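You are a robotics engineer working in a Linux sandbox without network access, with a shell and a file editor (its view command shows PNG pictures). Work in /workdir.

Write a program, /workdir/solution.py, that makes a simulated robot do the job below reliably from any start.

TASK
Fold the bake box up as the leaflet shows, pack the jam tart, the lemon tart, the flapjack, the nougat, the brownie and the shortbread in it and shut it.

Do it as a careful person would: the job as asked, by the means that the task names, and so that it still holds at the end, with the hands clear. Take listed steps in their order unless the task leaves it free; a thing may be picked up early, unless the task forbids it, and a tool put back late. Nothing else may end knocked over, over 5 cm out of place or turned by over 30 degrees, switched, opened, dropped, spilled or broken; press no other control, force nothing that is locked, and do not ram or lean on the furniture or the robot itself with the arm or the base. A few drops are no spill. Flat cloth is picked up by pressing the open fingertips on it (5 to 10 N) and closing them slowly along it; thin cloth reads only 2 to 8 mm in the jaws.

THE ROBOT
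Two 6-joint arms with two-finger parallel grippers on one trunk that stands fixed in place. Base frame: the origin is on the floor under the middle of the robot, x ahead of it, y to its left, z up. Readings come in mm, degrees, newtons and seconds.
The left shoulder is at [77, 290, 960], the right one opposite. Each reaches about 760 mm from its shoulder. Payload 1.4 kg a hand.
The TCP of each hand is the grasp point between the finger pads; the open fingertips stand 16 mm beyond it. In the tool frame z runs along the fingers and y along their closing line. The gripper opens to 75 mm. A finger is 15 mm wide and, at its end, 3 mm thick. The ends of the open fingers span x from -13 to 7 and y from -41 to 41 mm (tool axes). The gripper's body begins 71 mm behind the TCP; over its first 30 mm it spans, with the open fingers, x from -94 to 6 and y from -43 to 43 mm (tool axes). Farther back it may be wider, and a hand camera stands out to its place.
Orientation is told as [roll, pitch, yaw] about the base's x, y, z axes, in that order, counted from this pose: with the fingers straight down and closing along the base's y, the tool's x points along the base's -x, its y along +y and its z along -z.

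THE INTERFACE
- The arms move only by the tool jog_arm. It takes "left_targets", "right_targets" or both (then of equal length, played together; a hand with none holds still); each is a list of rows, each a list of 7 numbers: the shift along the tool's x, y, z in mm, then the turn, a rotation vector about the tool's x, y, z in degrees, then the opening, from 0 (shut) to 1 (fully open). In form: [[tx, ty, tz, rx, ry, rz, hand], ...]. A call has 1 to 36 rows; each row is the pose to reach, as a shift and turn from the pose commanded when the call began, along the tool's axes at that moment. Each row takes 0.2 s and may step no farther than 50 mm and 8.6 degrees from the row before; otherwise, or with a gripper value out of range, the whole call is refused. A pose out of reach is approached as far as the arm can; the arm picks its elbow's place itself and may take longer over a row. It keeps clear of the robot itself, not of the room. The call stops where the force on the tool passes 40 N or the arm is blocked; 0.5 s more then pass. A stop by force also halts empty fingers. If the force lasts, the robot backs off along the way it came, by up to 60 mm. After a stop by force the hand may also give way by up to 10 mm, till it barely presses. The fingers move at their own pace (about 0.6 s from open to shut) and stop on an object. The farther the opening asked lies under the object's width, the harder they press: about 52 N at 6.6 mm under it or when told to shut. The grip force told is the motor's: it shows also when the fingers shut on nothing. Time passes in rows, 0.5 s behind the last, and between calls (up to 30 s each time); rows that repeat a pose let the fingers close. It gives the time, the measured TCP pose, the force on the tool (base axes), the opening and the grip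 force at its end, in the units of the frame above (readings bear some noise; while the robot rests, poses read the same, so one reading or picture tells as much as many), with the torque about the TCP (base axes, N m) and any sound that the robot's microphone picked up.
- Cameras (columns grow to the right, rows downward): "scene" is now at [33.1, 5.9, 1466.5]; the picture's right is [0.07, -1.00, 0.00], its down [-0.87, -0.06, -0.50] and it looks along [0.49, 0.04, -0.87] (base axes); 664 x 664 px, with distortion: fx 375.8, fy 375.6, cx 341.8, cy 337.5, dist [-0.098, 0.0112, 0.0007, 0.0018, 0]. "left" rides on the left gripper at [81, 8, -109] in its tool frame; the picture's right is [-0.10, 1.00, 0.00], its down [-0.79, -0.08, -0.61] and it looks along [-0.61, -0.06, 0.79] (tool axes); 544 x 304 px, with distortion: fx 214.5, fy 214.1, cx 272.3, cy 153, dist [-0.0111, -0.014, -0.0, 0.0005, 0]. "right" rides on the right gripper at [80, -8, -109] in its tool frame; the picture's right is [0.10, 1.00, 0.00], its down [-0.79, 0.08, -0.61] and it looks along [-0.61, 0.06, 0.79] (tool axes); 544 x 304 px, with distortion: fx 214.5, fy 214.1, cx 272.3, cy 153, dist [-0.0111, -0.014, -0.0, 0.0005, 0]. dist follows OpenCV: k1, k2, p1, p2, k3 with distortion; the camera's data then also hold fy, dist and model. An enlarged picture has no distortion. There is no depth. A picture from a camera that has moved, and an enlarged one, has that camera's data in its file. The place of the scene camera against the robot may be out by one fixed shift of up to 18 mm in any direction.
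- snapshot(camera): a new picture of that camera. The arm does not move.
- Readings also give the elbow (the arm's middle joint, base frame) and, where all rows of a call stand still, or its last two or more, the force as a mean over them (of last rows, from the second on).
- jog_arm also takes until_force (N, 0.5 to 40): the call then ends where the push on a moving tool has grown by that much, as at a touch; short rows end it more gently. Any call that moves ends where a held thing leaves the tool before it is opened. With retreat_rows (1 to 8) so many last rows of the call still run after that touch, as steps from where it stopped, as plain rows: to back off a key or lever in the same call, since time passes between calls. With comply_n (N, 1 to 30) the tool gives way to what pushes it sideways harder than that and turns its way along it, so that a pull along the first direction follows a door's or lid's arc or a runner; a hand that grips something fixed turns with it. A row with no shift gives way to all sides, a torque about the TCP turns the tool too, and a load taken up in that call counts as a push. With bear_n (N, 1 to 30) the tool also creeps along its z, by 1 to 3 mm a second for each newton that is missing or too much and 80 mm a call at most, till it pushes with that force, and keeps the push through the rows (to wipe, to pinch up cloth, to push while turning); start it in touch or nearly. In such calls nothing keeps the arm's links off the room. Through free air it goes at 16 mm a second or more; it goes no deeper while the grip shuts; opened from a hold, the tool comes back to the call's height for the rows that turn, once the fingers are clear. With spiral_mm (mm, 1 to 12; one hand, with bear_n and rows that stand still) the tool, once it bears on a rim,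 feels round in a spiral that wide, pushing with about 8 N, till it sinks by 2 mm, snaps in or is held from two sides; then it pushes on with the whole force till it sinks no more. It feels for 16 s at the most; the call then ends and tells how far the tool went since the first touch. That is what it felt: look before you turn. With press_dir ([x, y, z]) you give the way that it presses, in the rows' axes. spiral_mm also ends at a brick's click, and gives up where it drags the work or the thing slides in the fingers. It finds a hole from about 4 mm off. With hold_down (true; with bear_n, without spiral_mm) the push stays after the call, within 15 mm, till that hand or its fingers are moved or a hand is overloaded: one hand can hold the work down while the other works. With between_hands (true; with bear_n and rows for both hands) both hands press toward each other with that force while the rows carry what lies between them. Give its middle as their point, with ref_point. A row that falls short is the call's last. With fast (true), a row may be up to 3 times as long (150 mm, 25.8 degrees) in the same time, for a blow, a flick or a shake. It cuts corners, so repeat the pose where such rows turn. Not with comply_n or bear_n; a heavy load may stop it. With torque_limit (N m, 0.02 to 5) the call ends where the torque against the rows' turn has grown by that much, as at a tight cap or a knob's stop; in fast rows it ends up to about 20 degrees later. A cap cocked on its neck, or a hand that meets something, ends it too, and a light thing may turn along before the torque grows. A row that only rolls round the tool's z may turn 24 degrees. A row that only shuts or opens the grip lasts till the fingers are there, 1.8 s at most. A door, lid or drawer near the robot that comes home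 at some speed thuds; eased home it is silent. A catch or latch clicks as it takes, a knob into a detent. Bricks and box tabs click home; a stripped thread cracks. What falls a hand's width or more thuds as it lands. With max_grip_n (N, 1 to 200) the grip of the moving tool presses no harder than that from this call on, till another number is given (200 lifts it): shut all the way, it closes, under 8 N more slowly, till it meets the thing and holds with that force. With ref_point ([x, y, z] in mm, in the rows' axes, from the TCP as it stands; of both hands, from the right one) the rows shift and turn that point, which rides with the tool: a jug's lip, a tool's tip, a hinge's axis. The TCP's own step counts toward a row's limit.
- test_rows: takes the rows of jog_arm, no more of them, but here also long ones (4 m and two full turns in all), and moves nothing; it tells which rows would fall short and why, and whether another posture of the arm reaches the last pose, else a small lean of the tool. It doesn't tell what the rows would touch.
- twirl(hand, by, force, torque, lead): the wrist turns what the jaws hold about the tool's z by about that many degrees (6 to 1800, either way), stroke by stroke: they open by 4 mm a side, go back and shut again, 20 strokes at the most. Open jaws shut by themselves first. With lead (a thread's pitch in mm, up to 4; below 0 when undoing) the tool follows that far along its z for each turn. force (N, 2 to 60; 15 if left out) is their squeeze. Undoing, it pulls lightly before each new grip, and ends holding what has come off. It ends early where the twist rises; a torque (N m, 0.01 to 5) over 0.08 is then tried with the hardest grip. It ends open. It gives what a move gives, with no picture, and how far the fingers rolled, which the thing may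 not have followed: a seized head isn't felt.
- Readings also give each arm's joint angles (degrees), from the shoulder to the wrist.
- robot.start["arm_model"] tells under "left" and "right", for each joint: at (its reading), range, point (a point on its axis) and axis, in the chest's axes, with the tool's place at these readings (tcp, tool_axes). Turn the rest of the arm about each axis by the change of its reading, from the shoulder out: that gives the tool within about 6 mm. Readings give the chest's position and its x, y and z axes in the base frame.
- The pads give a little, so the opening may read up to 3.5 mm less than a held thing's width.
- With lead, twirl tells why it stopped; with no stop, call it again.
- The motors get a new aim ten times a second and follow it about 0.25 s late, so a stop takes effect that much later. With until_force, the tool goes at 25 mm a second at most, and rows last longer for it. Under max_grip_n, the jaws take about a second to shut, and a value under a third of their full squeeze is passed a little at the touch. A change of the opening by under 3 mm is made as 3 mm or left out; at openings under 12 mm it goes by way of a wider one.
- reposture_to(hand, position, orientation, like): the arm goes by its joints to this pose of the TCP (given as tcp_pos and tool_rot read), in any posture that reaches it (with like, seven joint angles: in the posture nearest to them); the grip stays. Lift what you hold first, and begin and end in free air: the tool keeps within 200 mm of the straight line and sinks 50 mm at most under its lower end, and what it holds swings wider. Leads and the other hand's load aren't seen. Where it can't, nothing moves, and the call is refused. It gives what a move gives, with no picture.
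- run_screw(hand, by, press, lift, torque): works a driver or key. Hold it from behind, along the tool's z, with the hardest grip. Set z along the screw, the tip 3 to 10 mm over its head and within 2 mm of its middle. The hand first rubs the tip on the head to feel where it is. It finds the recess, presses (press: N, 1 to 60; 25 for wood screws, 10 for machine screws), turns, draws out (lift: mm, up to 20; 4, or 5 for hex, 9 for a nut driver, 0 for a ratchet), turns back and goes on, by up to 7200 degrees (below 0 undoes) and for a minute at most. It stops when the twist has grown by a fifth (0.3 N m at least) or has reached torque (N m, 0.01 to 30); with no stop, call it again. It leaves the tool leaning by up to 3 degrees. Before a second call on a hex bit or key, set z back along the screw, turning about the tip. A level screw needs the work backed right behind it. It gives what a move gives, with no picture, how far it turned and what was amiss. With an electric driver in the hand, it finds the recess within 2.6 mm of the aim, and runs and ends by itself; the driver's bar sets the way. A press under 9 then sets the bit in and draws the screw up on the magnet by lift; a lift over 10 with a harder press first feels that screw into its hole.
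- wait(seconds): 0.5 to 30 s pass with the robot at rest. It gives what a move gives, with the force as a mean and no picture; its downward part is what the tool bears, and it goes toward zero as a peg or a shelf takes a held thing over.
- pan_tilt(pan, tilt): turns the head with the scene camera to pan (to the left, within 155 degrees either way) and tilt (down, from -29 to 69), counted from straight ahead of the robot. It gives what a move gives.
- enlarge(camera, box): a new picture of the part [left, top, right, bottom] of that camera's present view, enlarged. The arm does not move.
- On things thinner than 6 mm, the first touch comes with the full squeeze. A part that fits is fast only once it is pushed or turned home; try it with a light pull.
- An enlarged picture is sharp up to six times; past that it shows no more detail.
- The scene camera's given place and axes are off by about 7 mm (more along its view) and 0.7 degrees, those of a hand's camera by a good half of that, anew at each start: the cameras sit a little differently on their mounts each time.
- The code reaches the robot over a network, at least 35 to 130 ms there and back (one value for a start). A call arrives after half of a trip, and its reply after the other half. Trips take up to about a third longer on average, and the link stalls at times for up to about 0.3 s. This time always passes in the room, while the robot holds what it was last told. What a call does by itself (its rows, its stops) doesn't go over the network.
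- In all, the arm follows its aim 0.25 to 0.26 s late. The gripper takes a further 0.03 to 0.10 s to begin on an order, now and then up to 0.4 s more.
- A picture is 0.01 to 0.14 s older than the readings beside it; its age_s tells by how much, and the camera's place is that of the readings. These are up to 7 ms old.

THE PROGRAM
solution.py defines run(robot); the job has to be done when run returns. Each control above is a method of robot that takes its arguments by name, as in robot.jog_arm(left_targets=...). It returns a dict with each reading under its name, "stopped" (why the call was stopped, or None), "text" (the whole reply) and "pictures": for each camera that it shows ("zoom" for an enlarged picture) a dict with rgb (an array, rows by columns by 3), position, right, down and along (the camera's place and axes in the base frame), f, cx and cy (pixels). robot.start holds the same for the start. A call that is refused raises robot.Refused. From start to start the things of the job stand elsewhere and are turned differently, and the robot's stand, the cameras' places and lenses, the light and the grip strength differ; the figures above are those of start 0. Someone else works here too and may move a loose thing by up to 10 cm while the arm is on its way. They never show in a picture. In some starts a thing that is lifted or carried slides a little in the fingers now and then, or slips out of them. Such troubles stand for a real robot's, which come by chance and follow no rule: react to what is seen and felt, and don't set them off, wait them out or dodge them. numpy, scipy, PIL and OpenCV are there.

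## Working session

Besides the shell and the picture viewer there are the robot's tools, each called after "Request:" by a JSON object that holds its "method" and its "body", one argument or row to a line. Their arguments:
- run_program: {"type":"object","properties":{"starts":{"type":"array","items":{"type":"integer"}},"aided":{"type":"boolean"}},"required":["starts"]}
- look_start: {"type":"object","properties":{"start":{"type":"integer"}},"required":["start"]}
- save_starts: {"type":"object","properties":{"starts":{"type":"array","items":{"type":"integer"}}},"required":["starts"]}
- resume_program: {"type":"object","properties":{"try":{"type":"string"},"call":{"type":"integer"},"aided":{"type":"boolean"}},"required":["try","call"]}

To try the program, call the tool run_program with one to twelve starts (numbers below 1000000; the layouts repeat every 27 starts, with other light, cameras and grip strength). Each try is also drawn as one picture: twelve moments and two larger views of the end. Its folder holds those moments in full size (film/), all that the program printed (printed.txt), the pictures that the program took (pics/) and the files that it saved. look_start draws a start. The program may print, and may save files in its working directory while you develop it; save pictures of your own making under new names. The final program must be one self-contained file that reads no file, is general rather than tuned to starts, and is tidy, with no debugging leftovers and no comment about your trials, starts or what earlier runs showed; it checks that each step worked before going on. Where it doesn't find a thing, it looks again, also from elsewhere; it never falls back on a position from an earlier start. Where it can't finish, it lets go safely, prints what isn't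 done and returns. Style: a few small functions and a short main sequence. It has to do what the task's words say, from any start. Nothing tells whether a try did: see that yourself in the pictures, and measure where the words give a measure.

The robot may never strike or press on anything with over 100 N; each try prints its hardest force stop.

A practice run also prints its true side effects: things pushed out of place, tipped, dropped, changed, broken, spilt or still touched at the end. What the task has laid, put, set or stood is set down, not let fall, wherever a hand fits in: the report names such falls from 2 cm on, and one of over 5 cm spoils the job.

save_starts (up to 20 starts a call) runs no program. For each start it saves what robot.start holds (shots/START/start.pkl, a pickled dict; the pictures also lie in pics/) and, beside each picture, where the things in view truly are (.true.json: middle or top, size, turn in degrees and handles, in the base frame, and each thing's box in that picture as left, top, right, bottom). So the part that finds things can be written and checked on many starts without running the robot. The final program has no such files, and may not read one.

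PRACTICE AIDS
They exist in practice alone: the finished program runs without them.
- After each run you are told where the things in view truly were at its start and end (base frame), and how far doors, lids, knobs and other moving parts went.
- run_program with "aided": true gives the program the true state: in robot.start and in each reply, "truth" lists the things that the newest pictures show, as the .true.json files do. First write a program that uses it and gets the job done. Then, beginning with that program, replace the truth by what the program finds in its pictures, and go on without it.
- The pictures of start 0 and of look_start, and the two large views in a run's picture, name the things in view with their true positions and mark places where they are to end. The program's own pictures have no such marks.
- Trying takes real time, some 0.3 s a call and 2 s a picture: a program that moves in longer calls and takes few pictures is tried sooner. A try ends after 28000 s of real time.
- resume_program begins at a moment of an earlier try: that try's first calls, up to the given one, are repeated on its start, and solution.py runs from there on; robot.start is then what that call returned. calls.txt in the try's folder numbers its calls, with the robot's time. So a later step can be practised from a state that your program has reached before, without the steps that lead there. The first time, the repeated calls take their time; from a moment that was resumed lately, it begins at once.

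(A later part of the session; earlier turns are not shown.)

Request:
{"method": "run_program", "body": {
  "starts": [0],
  "aided": true
}}

```text
start 0: the program ran to its end; ended at 2 s after 6 calls; force stops 0; side effects: none; picture: runs/003_start0/film.png
truly, at the start (base frame, mm): bake box middle [484.0, 207.0, 741.0], turned -30.0 degrees; jam tart middle [346.0, -189.0, 752.0], turned -56.0 degrees; bake box inside top [485.0, 208.0, 743.0], turned -30.0 degrees; lemon tart middle [382.0, -256.0, 752.0], turned -68.0 degrees; flapjack middle [412.0, -153.0, 753.0], turned -57.0 degrees; nougat middle [448.0, -220.0, 754.0], turned -64.0 degrees; brownie middle [478.0, -117.0, 754.0], turned -53.0 degrees; shortbread middle [514.0, -184.0, 752.0], turned -66.0 degrees; bake box left front ear middle [333.0, 176.0, 741.0], turned to -0.0 degrees (shut 90.0, open 0.0); bake box inner wall middle [406.0, 74.0, 741.0], turned to 0.0 degrees (shut 90.0, open 0.0); bake box wall top middle [420.0, 97.0, 741.0], turned to -0.0 degrees (shut 90.0, open 0.0); bake box front wall middle [433.0, 120.0, 741.0], turned to -0.0 degrees (shut 90.0, open 0.0); bake box left side middle [384.0, 265.0, 741.0], turned to 0.0 degrees (shut 90.0, open 0.0); bake box right front ear middle [531.0, 60.0, 741.0], turned to -0.0 degrees (shut 90.0, open 0.0); bake box left back ear middle [435.0, 351.0, 741.0], turned to 0.0 degrees (shut 90.0, open 0.0); bake box right side middle [583.0, 149.0, 741.0], turned to 0.0 degrees (shut 90.0, open 0.0)
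truly, at the end (base frame, mm): bake box middle [484.0, 207.0, 741.0], turned -30.0 degrees; jam tart middle [346.0, -189.0, 752.0], turned -56.0 degrees; bake box inside top [485.0, 208.0, 743.0], turned -30.0 degrees; lemon tart middle [382.0, -256.0, 752.0], turned -68.0 degrees; flapjack middle [412.0, -153.0, 753.0], turned -57.0 degrees; nougat middle [448.0, -220.0, 754.0], turned -64.0 degrees; brownie middle [478.0, -117.0, 754.0], turned -53.0 degrees; shortbread middle [514.0, -184.0, 752.0], turned -66.0 degrees; bake box left back ear middle [435.0, 351.0, 741.0], turned to 0.0 degrees (shut 90.0, open 0.0); bake box left side middle [384.0, 265.0, 741.0], turned to 0.0 degrees (shut 90.0, open 0.0); bake box left lid wing middle [493.0, 431.0, 741.0], turned to 0.0 degrees (shut 90.0, open 0.0); bake box left front ear middle [333.0, 176.0, 741.0], turned to -0.0 degrees (shut 90.0, open 0.0); bake box back wall middle [534.0, 293.0, 741.0], turned to -0.0 degrees (shut 90.0, open 0.0); baking tray middle [430.0, -187.0, 744.0], turned -61.0 degrees; bake box lid middle [582.0, 375.0, 741.0], turned to 0.0 degrees (shut 90.0, open 0.0); bake box front wall middle [433.0, 120.0, 741.0], turned to -0.0 degrees (shut 90.0, open 0.0)
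truly, parts that move: bake box left front ear turns from 90 (shut) to 0 (open) degrees: -0 at the start, -0 to -0 on the way, -0 at the end; bake box inner wall turns from 90 (shut) to 0 (open) degrees: 0 at the start, 0 to 0 on the way, 0 at the end; bake box wall top turns from 90 (shut) to 0 (open) degrees: -0 at the start, -0 to -0 on the way, -0 at the end; bake box front wall turns from 90 (shut) to 0 (open) degrees: -0 at the start, -0 to -0 on the way, -0 at the end; bake box left side turns from 90 (shut) to 0 (open) degrees: 0 at the start, 0 to 0 on the way, 0 at the end; bake box right front ear turns from 90 (shut) to 0 (open) degrees: -0 at the start, -0 to -0 on the way, -0 at the end; bake box left back ear turns from 90 (shut) to 0 (open) degrees: 0 at the start, 0 to 0 on the way, 0 at the end; bake box right side turns from 90 (shut) to 0 (open) degrees: 0 at the start, 0 to 0 on the way, 0 at the end
art", "centre": [382.0, -256.0, 752.0], "size": [42.0, 41.0, 17.0], "yaw": -68.0, "tilt": 0, "foot_top_z": [744.0, 761.0]}, {"name": "flapjack", "centre": [412.0, -153.0, 753.0], "size": [42.0, 36.0, 18.0], "yaw": -57.0, "tilt": 0, "foot_top_z": [744.0, 762.0]}, {"name": "nougat", "centre": [448.0, -220.0, 754.0], "size": [40.0, 30.0, 20.0], "yaw": -64.0, "tilt": 0, "foot_top_z": [744.0, 764.0]}, {"name": "brownie", "centre": [478.0, -117.0, 754.0], "size": [38.0, 38.0, 20.0], "yaw": -53.0, "tilt": 0, "foot_top_z": [744.0, 764.0]}, {"name": "shortbread", "centre": [514.0, -184.0, 752.0], "size": [44.0, 28.0, 17.0], "yaw": -66.0, "tilt": 0, "foot_top_z": [744.0, 761.0]}, {"name": "bake box left back ear", "centre": [435.0, 351.0, 741.0], "handles": [[453.0, 363.0, 741.0]], "moves": "turns", "axis": [0.86, -0.5, 0.0], "pivot": [421.0, 328.0, 741.0], "now":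 0.0, "shut_open": [90.0, 0.0]}, {"name": "bake box left side", "centre": [384.0, 265.0, 741.0], "moves": "turns", "axis": [0.5, 0.86, 0.0], "pivot": [405.0, 253.0, 741.0], "now": 0.0, "shut_open": [90.0, 0.0]}, {"name": "bake box left lid wing", "centre": [493.0, 431.0, 741.0], "handles": [[487.0, 447.0, 741.0]], "moves": "turns", "axis": [0.5, 0.86, 0.0], "pivot": [507.0, 419.0, 741.0], "now": 0.0, "shut_open": [90.0, 0.0]}, {"name": "bake box left front ear", "centre": [333.0, 176.0, 741.0], "handles": [[330.0, 152.0, 741.0]], "moves": "turns", "axis": [-0.86, 0.5, 0.0], "pivot": [347.0, 202.0, 741.0], "now": -0.0, "shut_open": [90.0, 0.0]}, {"name": "bake box back wall", "centre": [534.0, 293.0, 741.0], "moves": "turns", "axis": [0.86, -0.5, 0.0], "pivot": [522.0, 273.0, 741.0], "now": -0.0, "shut_open": [90.0, 0.0]}, {"name": "baking tray", "centre": [430.0, -187.0, 744.0], "size": [170.0, 240.0, 8.0], "yaw": -61.0, "tilt": 0, "foot_top_z": [740.0, 748.0]}, {"name": "bake box lid", "centre": [582.0, 375.0, 741.0], "moves": "turns", "axis": [0.86, -0.5, 0.0], "pivot": [546.0, 313.0, 741.0], "now": 0.0, "shut_open": [90.0, 0.0]}, {"name": "bake box front wall", "centre": [433.0, 120.0, 741.0], "moves": "turns", "axis": [-0.86, 0.5, 0.0], "pivot": [445.0, 141.0, 741.0], "now": -0.0, "shut_open": [90.0, 0.0]}]
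dict_keys([])
taken
2.90 times; it has an f, cx and cy of its own
{'position': array([  33.1,    6. , 1466.5]), 'right': array([ 0.0745, -0.9972,  0.    ]), 'down': array([-0.8659, -0.0646, -0.496 ]), 'along': array([ 0.4947,  0.0369, -0.8683]), 'f': 1088.7, 'cx': 610.9, 'cy': 416.2, 'age_s': 0.044}
```

```bash
cd /workdir; ls -R runs/003_start0; cut -c1-400 runs/003_start0/printed.txt; cat runs/003_start0/calls.txt
```

```text
runs/003_start0:
calls.txt
film
film.png
pics
printed.txt
solution.py

runs/003_start0/film:
00_0s.png
01_0s.png
02_0s.png
03_2s.png
04_2s.png
05_2s.png
06_2s.png
07_2s.png
08_2s.png
09_2s.png
10_2s.png
11_2s.png

runs/003_start0/pics:
000_left.json
000_left.png
000_right.json
000_right.png
000_scene.json
000_scene.png
002_scene.json
002_scene.png
003_zoom.json
003_zoom.png
004_zoom.json
004_zoom.png
005_zoom.json
005_zoom.png
006_zoom.json
006_zoom.png
time_s: 2.1
left_tcp_pos: [229.3, 442.2, 989.3]
left_tool_rot: [0.0, 0.1, -0.1]
left_force: [-3.1, -3.0, -3.7]
left_ft_torque: [0.07, -0.04, 0.07]
left_finger_gap: 75.0
left_finger_force: 0.1
left_joint angles: [-33.7, -3.3, 0.0, 105.7, 77.7, 90.0, -33.7]
left_elbow: [64.1, 303.0, 1223.9]
right_tcp_pos: [242.2, -487.0, 987.2]
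right_tool_rot: [-0.8, -0.2, 0.0]
right_force: [-0.3, 0.5, 0.4]
right_ft_torque: [-0.05, -0.03, -0.03]
right_finger_gap: 75.0
right_finger_force: 0.0
right_joint angles: [-39.3, 4.0, 0.0, 98.8, 76.5, 90.5, -39.3]
right_elbow: [90.2, -323.9, 1223.0]
left joints allow a turn about the tool's z of: [80.0, -160.0]
chest position: [0.1, -0.0, 959.9]
chest axes: [[1.0, 0.0, 0.0], [0.0, 1.0, 0.0], [0.0, 0.0, 1.0]]
head pan, tilt: [4.3, 60.3]
[{"name": "bake box", "centre": [484.0, 207.0, 741.0], "size": [183.0, 153.0, 3.0], "yaw": -30.0, "tilt": 0, "foot_top_z": [740.0, 743.0]}, {"name": "jam tart", "centre": [346.0, -189.0, 752.0], "size": [42.0, 41.0, 17.0], "yaw": -56.0, "tilt": 0, "foot_top_z": [744.0, 761.0]}, {"name": "bake box inside", "top": [485.0, 208.0, 743.0], "size": [156.0, 116.0], "yaw": -30.0}, {"name": "lemon tart", "
dict_keys([])
taken
2.90 times; it has an f, cx and cy of its own
{'position': array([  33.1,    6. , 1466.5]), 'right': array([ 0.0745, -0.9972,  0.    ]), 'down': array([-0.8659, -0.0646, -0.496 ]), 'along': array([ 0.4947,  0.0369, -0.8683]), 'f': 1088.7, 'cx': 610.9, 'cy': 416.2, 'age_s': 0.044}
1 2.1 s jog_arm
2 2.2 s snapshot
3 2.2 s enlarge
4 2.3 s enlarge
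5 2.3 s enlarge
6 2.4 s enlarge
```

View /workdir/runs/003_start0/pics/003_zoom.png

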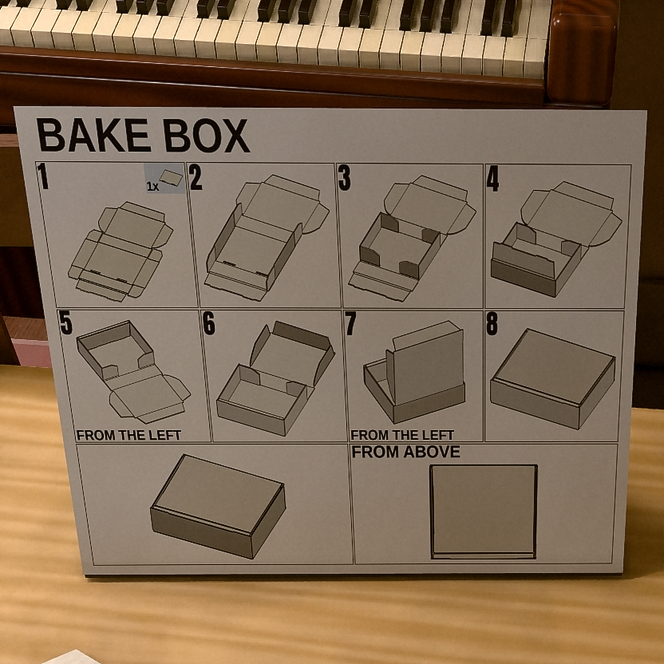

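View /workdir/runs/003_start0/pics/004_zoom.png

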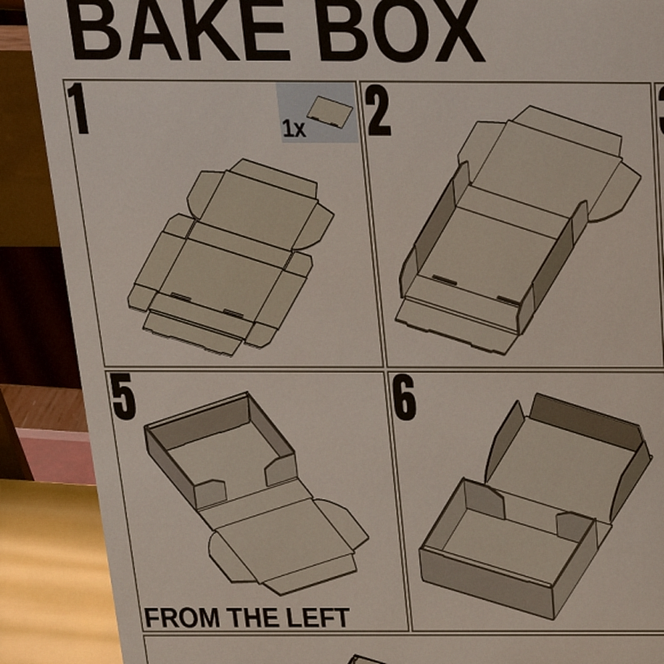

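View /workdir/runs/003_start0/pics/005_zoom.png

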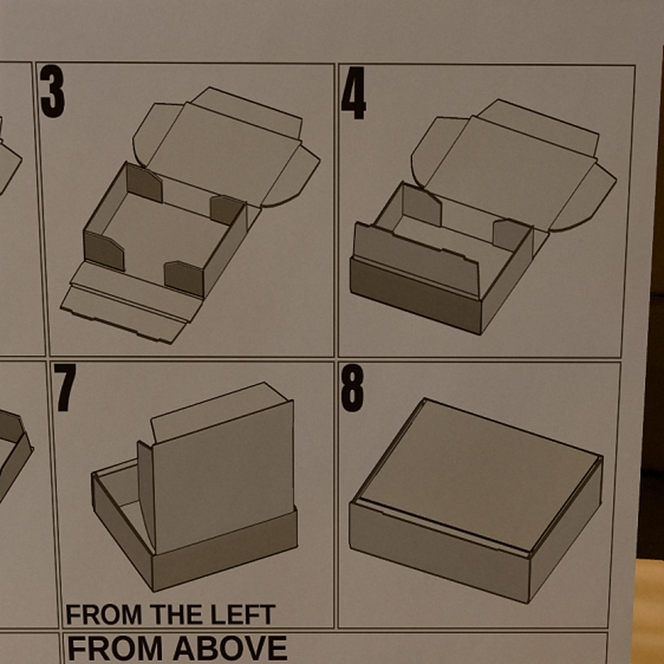

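View /workdir/runs/003_start0/pics/006_zoom.png

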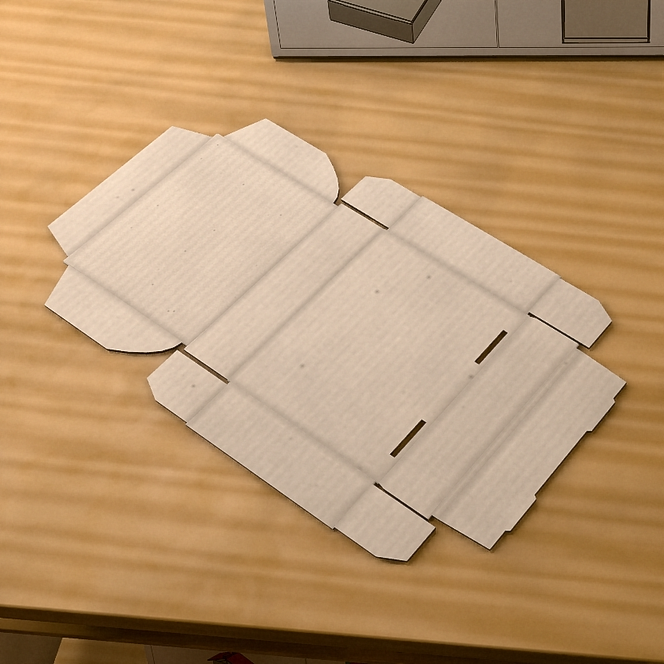

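View /workdir/runs/003_start0/film.png

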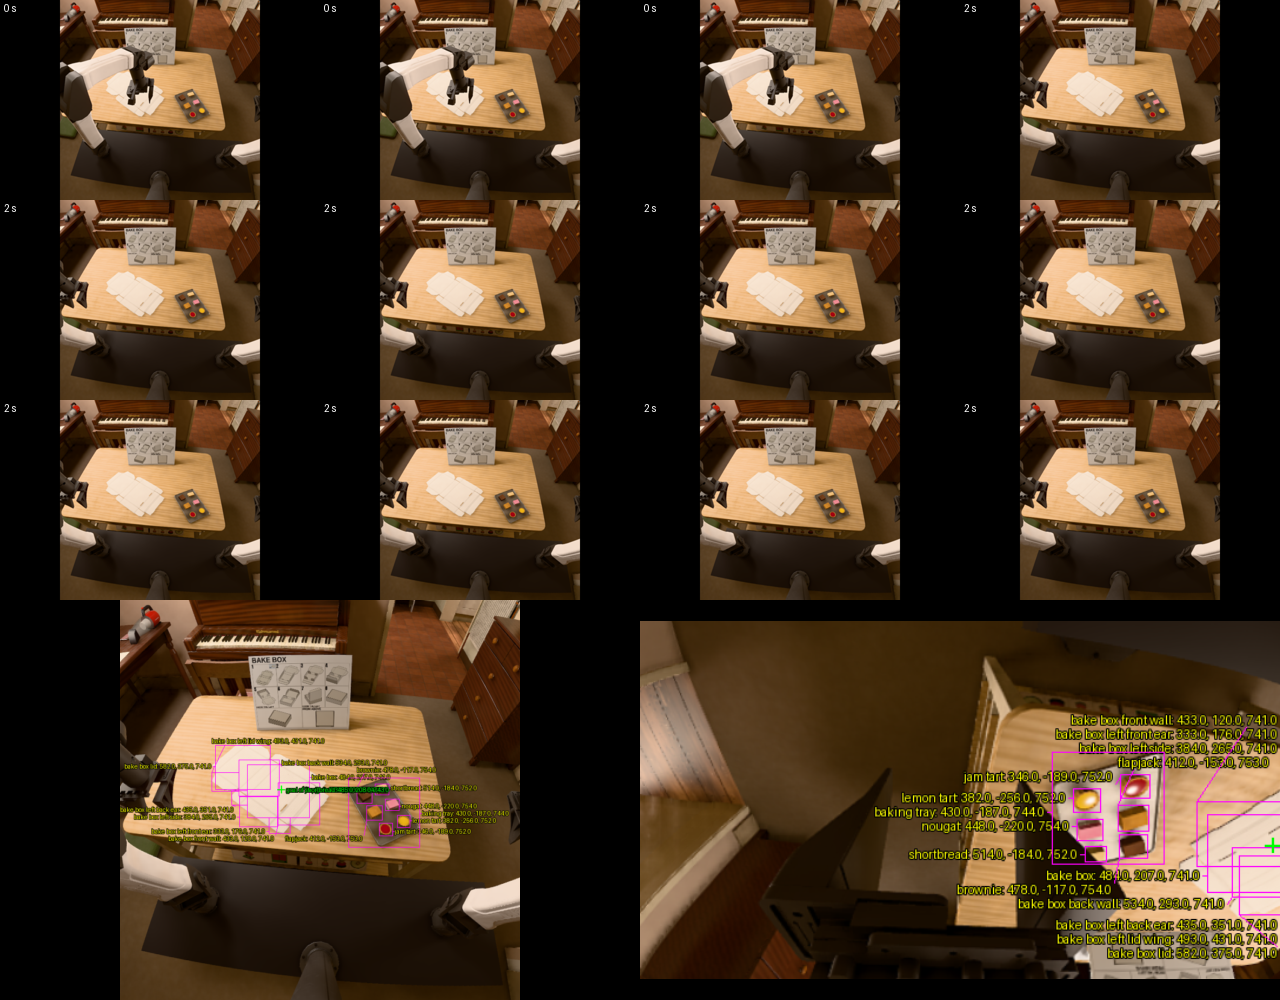

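```bash
cd /workdir; cat > my/rect.py <<'EOF'
import cv2, json, numpy as np
im=cv2.imread('runs/003_start0/pics/006_zoom.png'); c=json.load(open('runs/003_start0/pics/006_zoom.json'))
yaw=np.radians(-30.3); C=np.array([484,207,743.]); U=np.array([np.cos(yaw),np.sin(yaw),0]); V=np.array([-np.sin(yaw),np.cos(yaw),0])
s=2.5
us=np.arange(-170,170,1/s); vs=np.arange(330,-200,-1/s)
P=C+us[None,:,None]*U+vs[:,None,None]*V-np.array(c['position'])
z=P@np.array(c['along']); x=P@np.array(c['right'])/z*c['f']+c['cx']; y=P@np.array(c['down'])/z*c['f']+c['cy']
o=cv2.remap(im,x.astype('f4'),y.astype('f4'),cv2.INTER_CUBIC)
for u in range(-150,151,50):
    cv2.line(o,(int((u+170)*s),0),(int((u+170)*s),12),(0,0,255)); cv2.putText(o,str(u),(int((u+170)*s)-10,26),0,.4,(0,0,255))
for v in range(-150,301,50):
    cv2.line(o,(0,int((330-v)*s)),(12,int((330-v)*s)),(0,0,255)); cv2.putText(o,str(v),(14,int((330-v)*s)+4),0,.4,(0,0,255))
cv2.imwrite('my/rect.png',o)
EOF
python3 my/rect.py; python3 - <<'EOF'
import json, numpy as np
from collections import defaultdict
acc=defaultdict(list)
for i in range(27):
    d={}
    for cam in ('scene','left','right'):
        for x in json.load(open(f'/workdir/shots/{i}/pics/000_{cam}.true.json'))['things']: d[x['name']]=x
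    if 'bake box' not in d: continue
    C=np.array(d['bake box']['centre']); 
    yaw=np.radians(d['bake box']['yaw'])
    R=np.array([[np.cos(yaw),np.sin(yaw),0],[-np.sin(yaw),np.cos(yaw),0],[0,0,1]])
    for n,x in d.items():
        if 'pivot' in x:
            acc[n].append(np.r_[R@(np.array(x['centre'])-C),R@(np.array(x['pivot'])-C),R@(np.array(x.get('handles',[C])[0])-C)])
    print(i,[(n,x.get('centre'),x.get('size'),x.get('yaw')) for n,x in d.items() if not n.startswith('bake box') and n not in('jam tart','lemon tart','flapjack','nougat','brownie','shortbread')], [d[n]['size'] for n in ('jam tart','lemon tart','flapjack','nougat','brownie','shortbread') if n in d] if i<3 else '')
np.set_printoptions(precision=1,suppress=True,linewidth=200)
for n,a in acc.items(): print(n,len(a),np.mean(a,0))
EOF
```

```text
0 [] [[42.0, 41.0, 17.0], [42.0, 41.0, 17.0], [42.0, 36.0, 18.0], [40.0, 30.0, 20.0], [38.0, 38.0, 20.0], [44.0, 28.0, 17.0]]
1 [] [[42.0, 41.0, 17.0], [42.0, 41.0, 17.0], [42.0, 36.0, 18.0], [40.0, 30.0, 20.0], [38.0, 38.0, 20.0], [44.0, 28.0, 17.0]]
2 [('baking tray', [414.0, -180.0, 744.0], [170.0, 240.0, 8.0], -143.0)] [[42.0, 41.0, 17.0], [42.0, 41.0, 17.0], [42.0, 36.0, 18.0], [40.0, 30.0, 20.0], [38.0, 38.0, 20.0], [44.0, 28.0, 17.0]]
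3 [('baking tray', [367.0, -101.0, 744.0], [170.0, 240.0, 8.0], -31.0)] 
4 [] 
5 [] 
6 [] 
7 [] 
8 [] 
9 [] 
10 [('baking tray', [421.0, -223.0, 744.0], [170.0, 240.0, 8.0], 106.0)] 
11 [('baking tray', [506.0, -182.0, 744.0], [170.0, 240.0, 8.0], -168.0)] 
12 [('baking tray', [514.0, -189.0, 744.0], [170.0, 240.0, 8.0], 138.0)] 
13 [('baking tray', [522.0, -206.0, 744.0], [170.0, 240.0, 8.0], 36.0)] 
14 [] 
15 [('baking tray', [439.0, -162.0, 744.0], [170.0, 240.0, 8.0], -63.0)] 
16 [('baking tray', [557.0, -176.0, 744.0], [170.0, 240.0, 8.0], -10.0)] 
17 [('baking tray', [372.0, -129.0, 744.0], [170.0, 240.0, 8.0], -81.0)] 
18 [('baking tray', [346.0, -129.0, 744.0], [170.0, 240.0, 8.0], 179.0)] 
19 [('baking tray', [402.0, -81.0, 744.0], [170.0, 240.0, 8.0], 24.0)] 
20 [] 
21 [('baking tray', [275.0, -171.0, 744.0], [170.0, 240.0, 8.0], 172.0)] 
22 [] 
23 [] 
24 [('baking tray', [299.0, -83.0, 744.0], [170.0, 240.0, 8.0], 177.0)] 
25 [('baking tray', [319.0, -44.0, 744.0], [170.0, 240.0, 8.0], 28.0)] 
26 [('baking tray', [272.0, -96.0, 744.0], [170.0, 240.0, 8.0], -5.0)] 
bake box left front ear 23 [-115.2 -102.3    0.  -115.9  -73.     0.  -105.7 -124.9    0. ]
bake box inner wall 25 [  -0.3 -153.7    0.    -0.4 -130.4    0.    -0.3 -168.7    0. ]
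bake box wall top 25 [  -0.2 -127.1    0.    -0.3 -123.7    0.     0.     0.     0. ]
bake box front wall 27 [  -0.2 -100.3    0.    -0.2  -76.7    0.     0.     0.     0. ]
bake box left side 21 [-115.3   -0.     0.   -91.5    0.     0.     0.     0.     0. ]
bake box right front ear 22 [ 114.6 -102.6    0.   115.4  -73.4    0.   110.3 -125.4    0. ]
bake box left back ear 14 [-115.    99.7    0.  -115.8   73.3    0.  -105.6  119.6    0. ]
bake box right side 18 [115.   -0.1   0.   91.3  -0.4   0.    0.    0.    0. ]
bake box back wall 13 [ -0.2 100.4   0.   -0.1  76.8   0.    0.    0.    0. ]
bake box right back ear 6 [115.   99.5   0.  115.7  72.9   0.  110.8 119.4   0. ]
bake box left lid wing 4 [-105.7  198.     0.   -87.9  195.2    0.  -118.9  208.6    0. ]
bake box lid 1 [ -0.1 195.5   0.    0.2 123.7   0.    0.    0.    0. ]
```

View /workdir/my/rect.png

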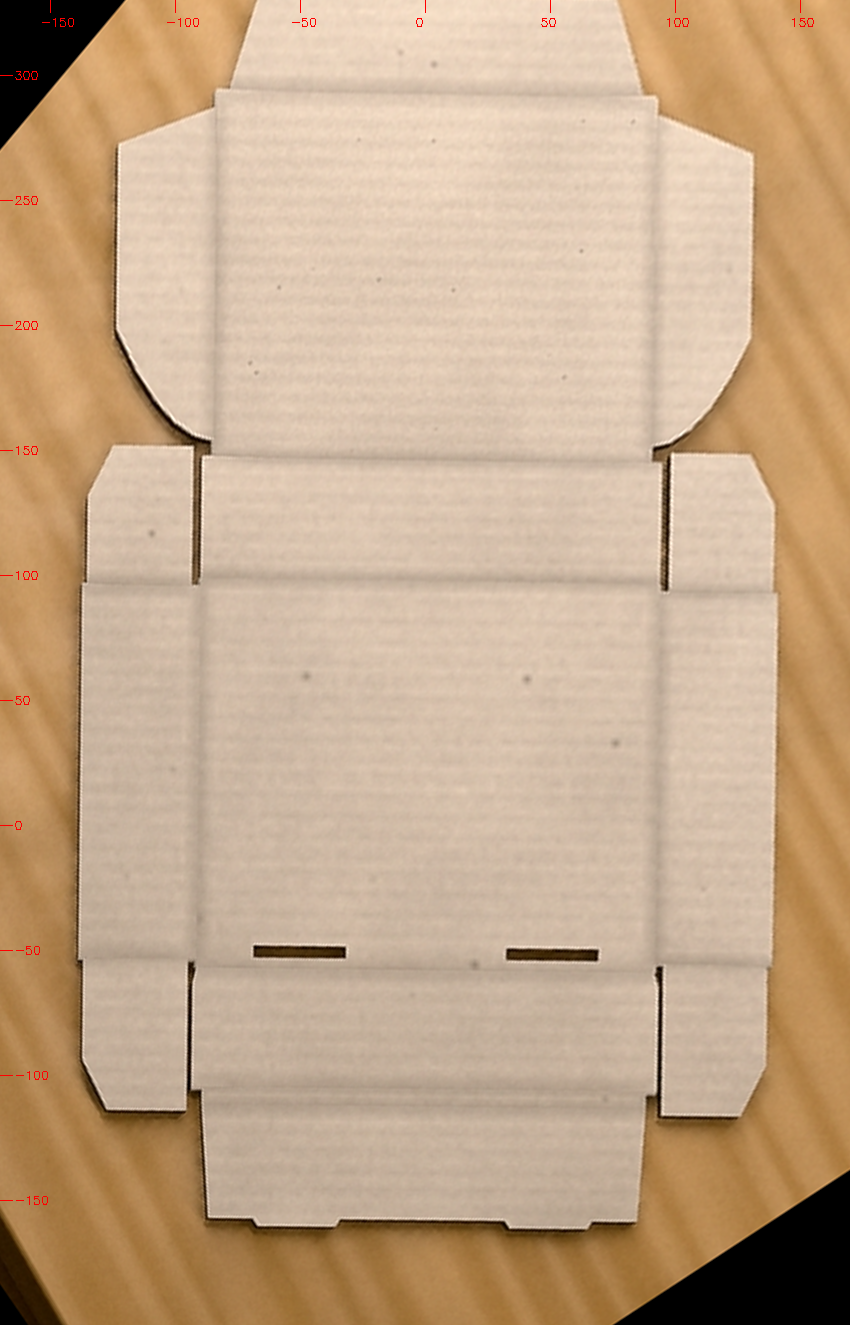

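```bash
cd /workdir; cat > my/kin.py <<'EOF'
import pickle, numpy as np
from scipy.spatial.transform import Rotation as Rot
np.set_printoptions(precision=1,suppress=True,linewidth=200)
for s in (0,5):
  S=pickle.load(open(f'/workdir/shots/{s}/start.pkl','rb'))
  for h in ('left','right'):
    m=S['arm_model'][h]
    # bring to zero configuration
    P=np.array(m['point']);A=np.array(m['axis']);at=np.array(m['at']);tcp=np.array(m['tcp']);T=np.array(m['tool_axes']).T
    goal=np.array([0,0,0,90,0,90,0])
    for j in range(7):
        if j==2: continue
        R=Rot.from_rotvec(np.radians(goal[j]-at[j])*A[j]/np.linalg.norm(A[j])).as_matrix()
        P[j+1:]=(P[j+1:]-P[j])@R.T+P[j];A[j+1:]=A[j+1:]@R.T;tcp=R@(tcp-P[j])+P[j];T=R@T
    print(h);print(np.c_[P,A]);print(tcp);print(T)
EOF
python3 my/kin.py
```

```text
left
[[ 60.  300.  -40.9   0.    0.   -1. ]
 [ 80.  300.    0.   -0.    1.    0. ]
 [ 80.  300.    0.    0.    0.    0. ]
 [ 79.9 300.  264.   -0.    1.    0. ]
 [325.  300.  324.   -0.    1.    0. ]
 [399.  300.  363.5   0.    0.    1. ]
 [434.3 300.  324.1  -1.   -0.   -0. ]]
[565.3 300.1 280. ]
[[ 0. -0.  1.]
 [-0.  1.  0.]
 [-1.  0.  0.]]
right
[[  60.  -300.   -40.9    0.     0.     1. ]
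 [  80.  -300.     0.    -0.     1.     0. ]
 [  80.  -300.     0.     0.     0.     0. ]
 [  80.  -300.   264.    -0.     1.     0. ]
 [ 325.  -300.   324.1   -0.     1.     0. ]
 [ 399.1 -299.9  363.5    0.     0.    -1. ]
 [ 434.3 -300.   324.1    1.     0.    -0. ]]
[ 565.3 -299.9  280.1]
[[ 0. -0.  1.]
 [ 0.  1.  0.]
 [-1. -0. -0.]]
left
[[ 60.  300.  -40.9   0.    0.   -1. ]
 [ 80.  299.9   0.    0.    1.    0. ]
 [ 80.  299.9   0.    0.    0.    0. ]
 [ 79.9 300.  264.    0.    1.    0. ]
 [325.  299.9 324.    0.    1.    0. ]
 [398.9 299.9 363.5   0.   -0.    1. ]
 [434.3 300.  324.   -1.    0.    0. ]]
[565.2 299.9 280. ]
[[-0.  0.  1.]
 [ 0.  1. -0.]
 [-1.  0. -0.]]
right
[[  60.  -300.   -40.9    0.     0.     1. ]
 [  80.  -299.9    0.    -0.     1.     0. ]
 [  80.  -299.9    0.     0.     0.     0. ]
 [  80.  -300.   264.    -0.     1.     0. ]
 [ 325.  -300.   324.    -0.     1.     0. ]
 [ 398.9 -300.   363.6    0.     0.    -1. ]
 [ 434.3 -300.   324.1    1.     0.     0. ]]
[ 565.2 -299.9  280.1]
[[ 0. -0.  1.]
 [ 0.  1.  0.]
 [-1.  0.  0.]]
```

```bash
cd /workdir; cat > lib.py <<'EOF'
import json
import numpy as np
import cv2
from scipy.spatial.transform import Rotation as Rot
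np.set_printoptions(precision=1, suppress=True, linewidth=200)

DOWN = np.diag([-1.0, 1.0, -1.0])
HANDS = ('left', 'right')
TABLE = 740.0


def rot(axis, deg):
    axis = np.asarray(axis, float)
    return Rot.from_rotvec(np.radians(deg) * axis / np.linalg.norm(axis)).as_matrix()


def rx(d): return rot([1, 0, 0], d)
def ry(d): return rot([0, 1, 0], d)
def rz(d): return rot([0, 0, 1], d)


def aim(azimuth=0, tilt=0, roll=0):
    """Fingers lean by tilt toward azimuth; roll turns the hand about them (seen from above, counter-clockwise)."""
    return rz(azimuth) @ ry(-tilt) @ rz(roll) @ DOWN


def rpy(R):
    return Rot.from_matrix(R @ DOWN.T).as_euler('xyz', degrees=True)


def from_rpy(a):
    return Rot.from_euler('xyz', a, degrees=True).as_matrix() @ DOWN


def rotvec(R):
    return np.degrees(Rot.from_matrix(R).as_rotvec())


def ik(hand, p, R):
    """Joint angles (azimuth, shoulder, elbow, pitch, yaw, roll) and the least distance to a joint's limit."""
    base = np.array([60, 300 if hand == 'left' else -300, 960.0])
    w = p - 166.3 * R[:, 2] - 44 * R[:, 0] - base
    az = np.degrees(np.arctan2(w[1], w[0]))
    Rl = rz(-az) @ R
    z = Rl[:, 2]
    yaw = np.degrees(np.arcsin(np.clip(z[1], -1, 1)))
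    pitch = np.degrees(np.arctan2(-z[2], z[0]))
    if pitch < -90: pitch += 360
    r = np.hypot(w[0], w[1]) - 20 - 74 * np.cos(np.radians(pitch))
    h = w[2] + 74 * np.sin(np.radians(pitch))
    d = np.hypot(r, h)
    a, b = 264.0, 252.2
    if d > a + b - 1e-6:
        return np.zeros(6), -(d - a - b) - 10
    j2 = 90 - np.degrees(np.arctan2(h, r) + np.arccos((a * a + d * d - b * b) / (2 * a * d)))
    j4 = 180 - np.degrees(np.arccos((a * a + b * b - d * d) / (2 * a * b))) + 13.76
    j5 = pitch - (j2 + j4 - 90)
    M = (ry(pitch) @ rz(yaw) @ ry(90)).T @ Rl
    roll = np.degrees(np.arctan2(M[1, 0], M[0, 0]))
    q = np.array([az, j2, j4, j5, yaw, roll])
    lo = np.array([-140, -88, 14, -88, -88, -118]); hi = np.array([140, 118, 175, 88, 88, 118])
    return q, min((q - lo).min(), (hi - q).min())


class Arms:
    def __init__(s, robot):
        s.robot = robot
        s.read(robot.start)
        s.cmd = {h: (s.pos[h].copy(), s.R[h].copy()) for h in HANDS}
        s.grip = {h: s.gap[h] / 75 for h in HANDS}

    def read(s, r):
        s.last = r
        s.pos = {h: np.array(r[h + '_tcp_pos'], float) for h in HANDS}
        s.R = {h: from_rpy(r[h + '_tool_rot']) for h in HANDS}
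        s.gap = {h: r[h + '_finger_gap'] for h in HANDS}
        s.force = {h: np.array(r[h + '_force'], float) for h in HANDS}

    def repose(s, h, p, R):
        r = s.robot.reposture_to(hand=h, position=[float(x) for x in p], orientation=[float(x) for x in rpy(R)])
        s.read(r)
        s.cmd[h] = (np.array(p, float), R)
        return r

    def move(s, left=None, right=None, step=30.0, turn=8.0, **kw):
        """Each hand: a list of waypoints (p, R, grip); None keeps a value. Both lists are played together."""
        plan = {h: w for h, w in (('left', left), ('right', right)) if w is not None}
        n = max(len(w) for w in plan.values())
        rows = {h: [] for h in plan}
        cur = {h: (*s.cmd[h], s.grip[h]) for h in plan}
        for i in range(n):
            nxt = {}
            for h, w in plan.items():
                t = tuple(w[min(i, len(w) - 1)]) + (None,) * 3
                nxt[h] = tuple(c if x is None else x for c, x in zip(cur[h], t[:3]))
            k = max(1, *(int(np.ceil(max(np.linalg.norm(np.subtract(nxt[h][0], cur[h][0])) / step,
                                         np.linalg.norm(rotvec(cur[h][1].T @ nxt[h][1])) / turn) - 1e-6)) for h in plan))
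            for h in plan:
                (p0, R0, g0), (p1, R1, g1) = cur[h], nxt[h]
                rv = Rot.from_matrix(R0.T @ R1).as_rotvec()
                for t in np.arange(1, k + 1) / k:
                    rows[h].append((p0 + t * (np.array(p1, float) - p0), R0 @ Rot.from_rotvec(t * rv).as_matrix(), g0 + t * (g1 - g0)))
                cur[h] = (np.array(p1, float), R1, g1)
        total = len(next(iter(rows.values())))
        for a in range(0, total, 36):
            args = {}
            for h in plan:
                p0, R0 = s.cmd[h]
                args[h + '_targets'] = [[*map(float, R0.T @ (p - p0)), *map(float, rotvec(R0.T @ R)), float(np.clip(g, 0, 1))] for p, R, g in rows[h][a:a + 36]]
            r = s.robot.jog_arm(**args, **kw)
            s.read(r)
            for h in plan:
                p, R, g = rows[h][a:a + 36][-1]
                s.cmd[h] = (p, R); s.grip[h] = g
            if r['stopped'] or 'bear_n' in kw:
                if r['stopped']: print('stopped:', r['stopped'])
                for h in plan:
                    s.cmd[h] = (s.pos[h].copy(), s.R[h].copy())
                break
        return r

    def show(s, tag=''):
        for h in HANDS:
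            print(tag, h[0], 'pos', s.pos[h], 'err', s.pos[h] - s.cmd[h][0], 'rerr', rotvec(s.R[h] @ s.cmd[h][1].T), 'F', s.force[h], 'gap', s.gap[h])


def project(pic, P):
    d = np.asarray(P, float) - pic['position']
    z = d @ pic['along']
    x, y = d @ pic['right'] / z, d @ pic['down'] / z
    if 'dist' in pic:
        k1, k2, p1, p2, _ = pic['dist']
        r2 = x * x + y * y
        k = 1 + k1 * r2 + k2 * r2 * r2
        x, y = x * k + 2 * p1 * x * y + p2 * (r2 + 2 * x * x), y * k + p1 * (r2 + 2 * y * y) + 2 * p2 * x * y
    return np.stack([x * pic['f'] + pic['cx'], y * pic.get('fy', pic['f']) + pic['cy']], -1)


def zoom(robot, pic, P, radius, camera='scene'):
    c = project(pic, P)
    h = radius * pic['f'] / ((np.array(P) - pic['position']) @ pic['along'])
    H, W = pic['rgb'].shape[:2]
    c = np.clip(c, h, [W - h, H - h])
    return robot.enlarge(camera=camera, box=[int(c[0] - h), int(c[1] - h), int(c[0] + h), int(c[1] + h)])
EOF
cat > solution.py <<'EOF'
import os, sys
print(os.getcwd(), os.listdir('.'), sys.path)
sys.path.insert(0,'/workdir')
from lib import *
def run(robot):
    A=Arms(robot); sc=robot.start['pictures']['scene']
    A.repose('left',[380,80,1050],aim(-90,90,90)); A.show()
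    print(A.last['text']); print(ik('left',A.pos['left'],A.R['left']))
    zoom(robot,sc,[380,140,1050],110)
    zoom(robot,sc,[380,90,1050],45)
    A.move(left=[(None,aim(-90,90,0))]); A.show()
    zoom(robot,sc,[380,140,1050],110)
    A.move(left=[(None,None,0)]*4); A.show()
    zoom(robot,sc,[380,100,1050],60)
    robot.snapshot(camera='left')
EOF
```

```text
(no output)
```

Request:
{"method": "run_program", "body": {
  "starts": [0]
}}

```text
start 0: the program ran to its end; ended at 7 s after 8 calls; force stops 0; side effects: none; picture: runs/004_start0/film.png
truly, at the start (base frame, mm): bake box middle [484.0, 207.0, 741.0], turned -30.0 degrees; jam tart middle [346.0, -189.0, 752.0], turned -56.0 degrees; bake box inside top [485.0, 208.0, 743.0], turned -30.0 degrees; lemon tart middle [382.0, -256.0, 752.0], turned -68.0 degrees; flapjack middle [412.0, -153.0, 753.0], turned -57.0 degrees; nougat middle [448.0, -220.0, 754.0], turned -64.0 degrees; brownie middle [478.0, -117.0, 754.0], turned -53.0 degrees; shortbread middle [514.0, -184.0, 752.0], turned -66.0 degrees; bake box left front ear middle [333.0, 176.0, 741.0], turned to -0.0 degrees (shut 90.0, open 0.0); bake box inner wall middle [406.0, 74.0, 741.0], turned to 0.0 degrees (shut 90.0, open 0.0); bake box wall top middle [420.0, 97.0, 741.0], turned to -0.0 degrees (shut 90.0, open 0.0); bake box front wall middle [433.0, 120.0, 741.0], turned to -0.0 degrees (shut 90.0, open 0.0); bake box left side middle [384.0, 265.0, 741.0], turned to 0.0 degrees (shut 90.0, open 0.0); bake box right front ear middle [531.0, 60.0, 741.0], turned to -0.0 degrees (shut 90.0, open 0.0); bake box left back ear middle [435.0, 351.0, 741.0], turned to 0.0 degrees (shut 90.0, open 0.0);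 bake box right side middle [583.0, 149.0, 741.0], turned to 0.0 degrees (shut 90.0, open 0.0)
truly, at the end (base frame, mm): bake box middle [484.0, 207.0, 741.0], turned -30.0 degrees; jam tart middle [346.0, -189.0, 752.0], turned -56.0 degrees; bake box inside top [485.0, 208.0, 743.0], turned -30.0 degrees; lemon tart middle [382.0, -256.0, 752.0], turned -68.0 degrees; flapjack middle [412.0, -153.0, 753.0], turned -57.0 degrees; nougat middle [448.0, -220.0, 754.0], turned -64.0 degrees; brownie middle [478.0, -117.0, 754.0], turned -53.0 degrees; shortbread middle [514.0, -184.0, 752.0], turned -66.0 degrees; bake box inner wall middle [406.0, 74.0, 741.0], turned to 0.0 degrees (shut 90.0, open 0.0); bake box wall top middle [420.0, 97.0, 741.0], turned to -0.0 degrees (shut 90.0, open 0.0); bake box front wall middle [433.0, 120.0, 741.0], turned to -0.0 degrees (shut 90.0, open 0.0); bake box left front ear middle [333.0, 176.0, 741.0], turned to -0.0 degrees (shut 90.0, open 0.0); bake box right front ear middle [531.0, 60.0, 741.0], turned to -0.0 degrees (shut 90.0, open 0.0); bake box left side middle [384.0, 265.0, 741.0], turned to 0.0 degrees (shut 90.0, open 0.0); bake box right side middle [583.0, 149.0, 741.0], turned to 0.0 degrees (shut 90.0, open 0.0); bake box back wall middle [534.0, 293.0, 741.0], turned to -0.0 degrees (shut 90.0, open 0.0)
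truly, parts that move: bake box left front ear turns from 90 (shut) to 0 (open) degrees: -0 at the start, -0 to -0 on the way, -0 at the end; bake box inner wall turns from 90 (shut) to 0 (open) degrees: 0 at the start, 0 to 0 on the way, 0 at the end; bake box wall top turns from 90 (shut) to 0 (open) degrees: -0 at the start, -0 to -0 on the way, -0 at the end; bake box front wall turns from 90 (shut) to 0 (open) degrees: -0 at the start, -0 to -0 on the way, -0 at the end; bake box left side turns from 90 (shut) to 0 (open) degrees: 0 at the start, 0 to 0 on the way, 0 at the end; bake box right front ear turns from 90 (shut) to 0 (open) degrees: -0 at the start, -0 to -0 on the way, -0 at the end; bake box left back ear turns from 90 (shut) to 0 (open) degrees: 0 at the start, 0 to 0 on the way, 0 at the end; bake box right side turns from 90 (shut) to 0 (open) degrees: 0 at the start, 0 to 0 on the way, 0 at the end
 l pos [ 380.2   79.1 1051. ] err [ 0.2 -0.9  1. ] rerr [ 0.  -0.3  0.2] F [-4.  -0.2  0.1] gap 75.0
 r pos [ 242.  -487.1  987.2] err [ 0.  -0.1  0. ] rerr [0. 0. 0.] F [-0.3  0.7  0.4] gap 75.0
time_s: 1.5
left_tcp_pos: [380.2, 79.1, 1051.0]
left_tool_rot: [-90.0, -0.3, 0.2]
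left_force: [-4.0, -0.2, 0.1]
left_ft_torque: [0.01, 0.02, 0.09]
left_finger_gap: 75.0
left_finger_force: 0.1
left_joint angles: [8.5, 17.5, 0.0, 125.8, -53.2, 8.7, 89.7]
left_elbow: [158.1, 285.0, 1211.9]
right_tcp_pos: [242.0, -487.1, 987.2]
right_tool_rot: [-0.8, -0.2, -0.1]
right_force: [-0.3, 0.7, 0.4]
right_ft_torque: [-0.04, -0.03, -0.03]
right_finger_gap: 75.0
right_finger_force: 0.0
right_joint angles: [-39.4, 4.0, 0.0, 98.8, 76.5, 90.5, -39.3]
right_elbow: [90.2, -323.9, 1223.0]
chest position: [0.1, -0.0, 959.9]
chest axes: [[1.0, 0.0, 0.0], [0.0, 1.0, 0.0], [0.0, 0.0, 1.0]]
head pan, tilt: [4.3, 60.3]
(array([ -8.5,  17.5, 125.9, -53.3, -81.3, -89.7]), np.float64(6.7160684142463225))
 l pos [ 380.2   80.9 1049.3] err [ 0.2  0.9 -0.7] rerr [ 0.   0.2 -0.2] F [ 2.4 -0.2 -0.1] gap 75.0
 r pos [ 242.1 -487.1  987.2] err [ 0.1 -0.1  0. ] rerr [0. 0. 0.] F [-0.4  0.8 -0.1] gap 75.0
 l pos [ 380.8   80.8 1049.6] err [ 0.8  0.8 -0.4] rerr [-0.  -0.   0.1] F [ 0.9  0.2 -0.7] gap 0.0
 r pos [ 242.1 -487.1  987.2] err [ 0.1 -0.1  0. ] rerr [0. 0. 0.] F [0.4 0.  0.5] gap 75.0
```

```bash
cd /workdir; cat > mont.py <<'EOF'
#!/usr/bin/env python3
"""mont.py RUN [patterns...] [-w width] [-c cols]  -> my/v.jpg"""
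import sys, glob, cv2, numpy as np, os
a=sys.argv[1:]; w=500; c=3
if '-w' in a: i=a.index('-w'); w=int(a[i+1]); del a[i:i+2]
if '-c' in a: i=a.index('-c'); c=int(a[i+1]); del a[i:i+2]
runs=sorted(glob.glob('/workdir/runs/*'),key=lambda r:int(os.path.basename(r).split('_')[0]))
fs=[]
for tok in a[0].split(','):
    run=runs[int(tok)] if tok.startswith('-') else [r for r in runs if int(os.path.basename(r).split('_')[0])==int(tok)][0]
    for p in (a[1:] or ['pics/*zoom.png']):
        sl=None
        if '@' in p: p,sl=p.split('@')
        g=sorted(glob.glob(run+'/'+p))
        fs+=eval('g[%s]'%sl) if sl else g
ims=[]
for f in fs:
    im=cv2.imread(f); im=cv2.resize(im,(w,int(im.shape[0]*w/im.shape[1])),interpolation=cv2.INTER_AREA)
    cv2.putText(im,(f.split('/')[3][:3]+' ' if ',' in a[0] else '')+os.path.basename(f)[:-4],(3,14),0,.5,(0,255,0),1); ims.append(im)
rows=[]
for i in range(0,len(ims),c):
    r=ims[i:i+c]; h=max(x.shape[0] for x in r)
    r=[np.pad(x,((0,h-x.shape[0]),(0,0),(0,0))) for x in r]
    r=np.hstack(r); rows.append(np.pad(r,((0,0),(0,w*min(c,len(ims))-r.shape[1]),(0,0))))
cv2.imwrite('/workdir/my/v.jpg',np.vstack(rows),[cv2.IMWRITE_JPEG_QUALITY,90]); print(run,len(ims))
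EOF
chmod +x mont.py; ./mont.py -1 'pics/*zoom.png' 'pics/008_left.png'
```

```text
/workdir/runs/004_start0 4
```

View /workdir/my/v.jpg

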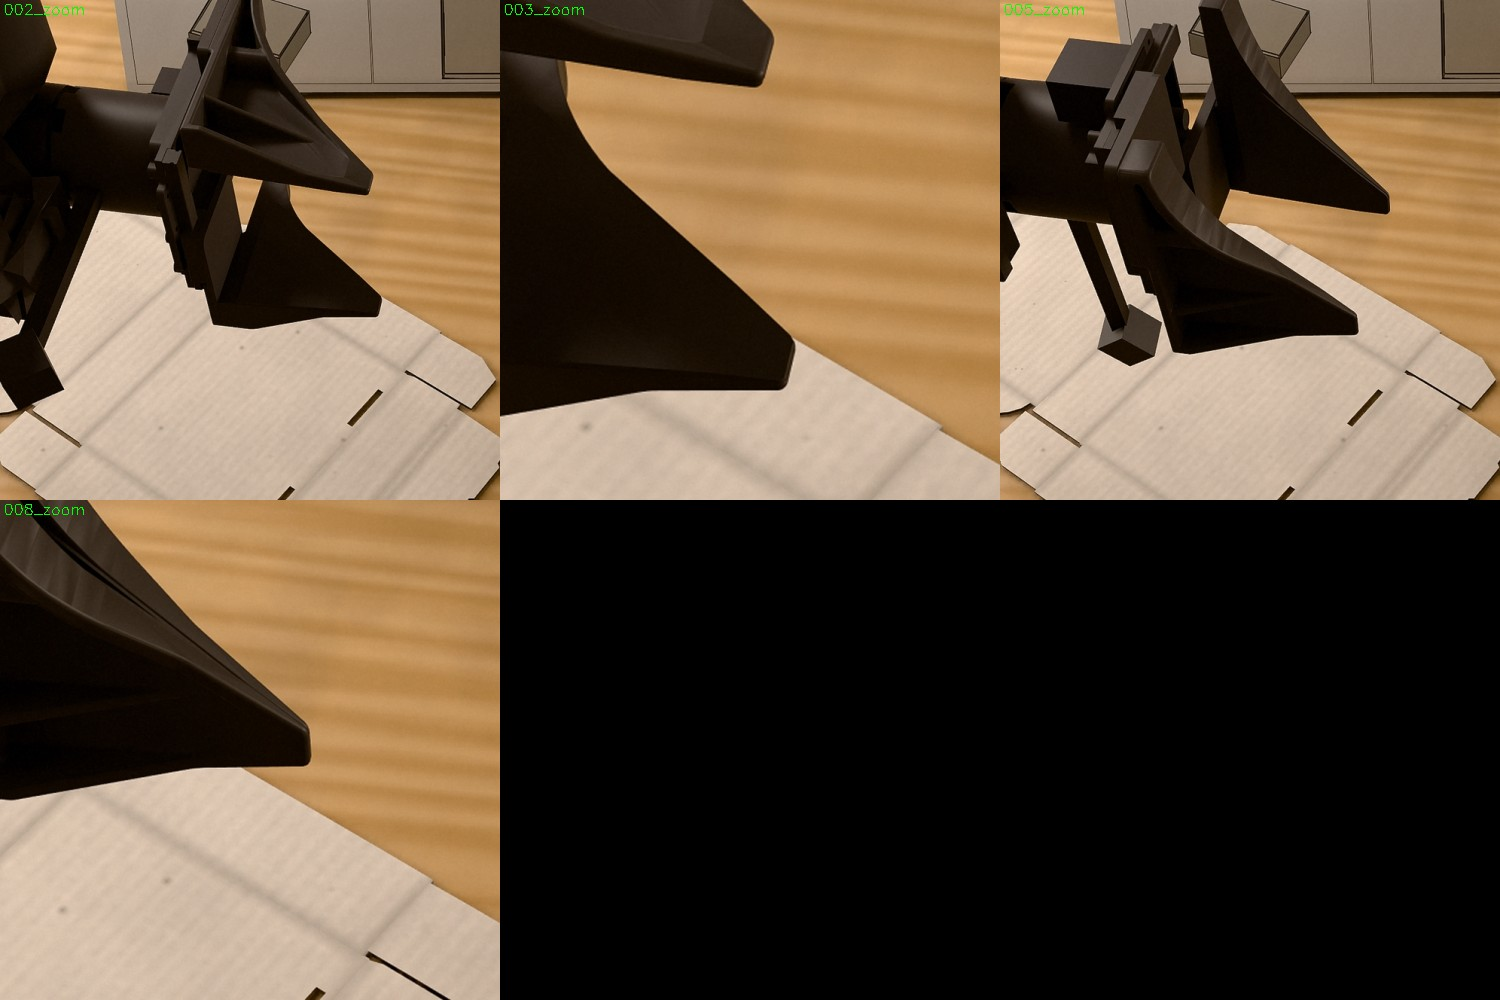

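```bash
cd /workdir; cat >> lib.py <<'EOF'


def truth(r):
    return {t['name']: t for t in r.get('truth', [])}


def angles(r):
    return {n[9:]: t['now'] for n, t in truth(r).items() if 'now' in t}
EOF
cat > solution.py <<'EOF'
import sys
sys.path.insert(0,'/workdir')
from lib import *
def run(robot):
    A=Arms(robot); sc=robot.start['pictures']['scene']
    b=truth(robot.start)['bake box']; C=np.array([*b['centre'][:2],740.]); B=rz(b['yaw'])
    W=lambda u,v,z: C+B@np.array([u,v,z],float)
    A.repose('left',W(-165,0,150),aim(-90,0,90)); 
    A.move(left=[(W(-165,0,40),None,0)],right=[(W(130,0,200),aim(60,25,-60),0)]); A.show()
    robot.snapshot(camera='left'); robot.snapshot(camera='scene')
    for z in range(30,-12,-3):
        A.move(left=[(W(-165,0,z),)]); print(z+740,A.pos['left'],A.force['left'])
        if abs(A.force['left'][2])>22: break
    A.move(left=[(W(-165,0,40),)])
    A.move(right=[(W(20,0,40),)])
    for z in range(30,-22,-3):
        A.move(right=[(W(20,0,z),)]); print(z+740,A.pos['right'],A.force['right'])
        if abs(A.force['right'][2])>18: break
    robot.snapshot(camera='right'); robot.snapshot(camera='scene')
    zoom(robot,sc,W(-80,0,20),150)
EOF
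```

```text
(no output)
```

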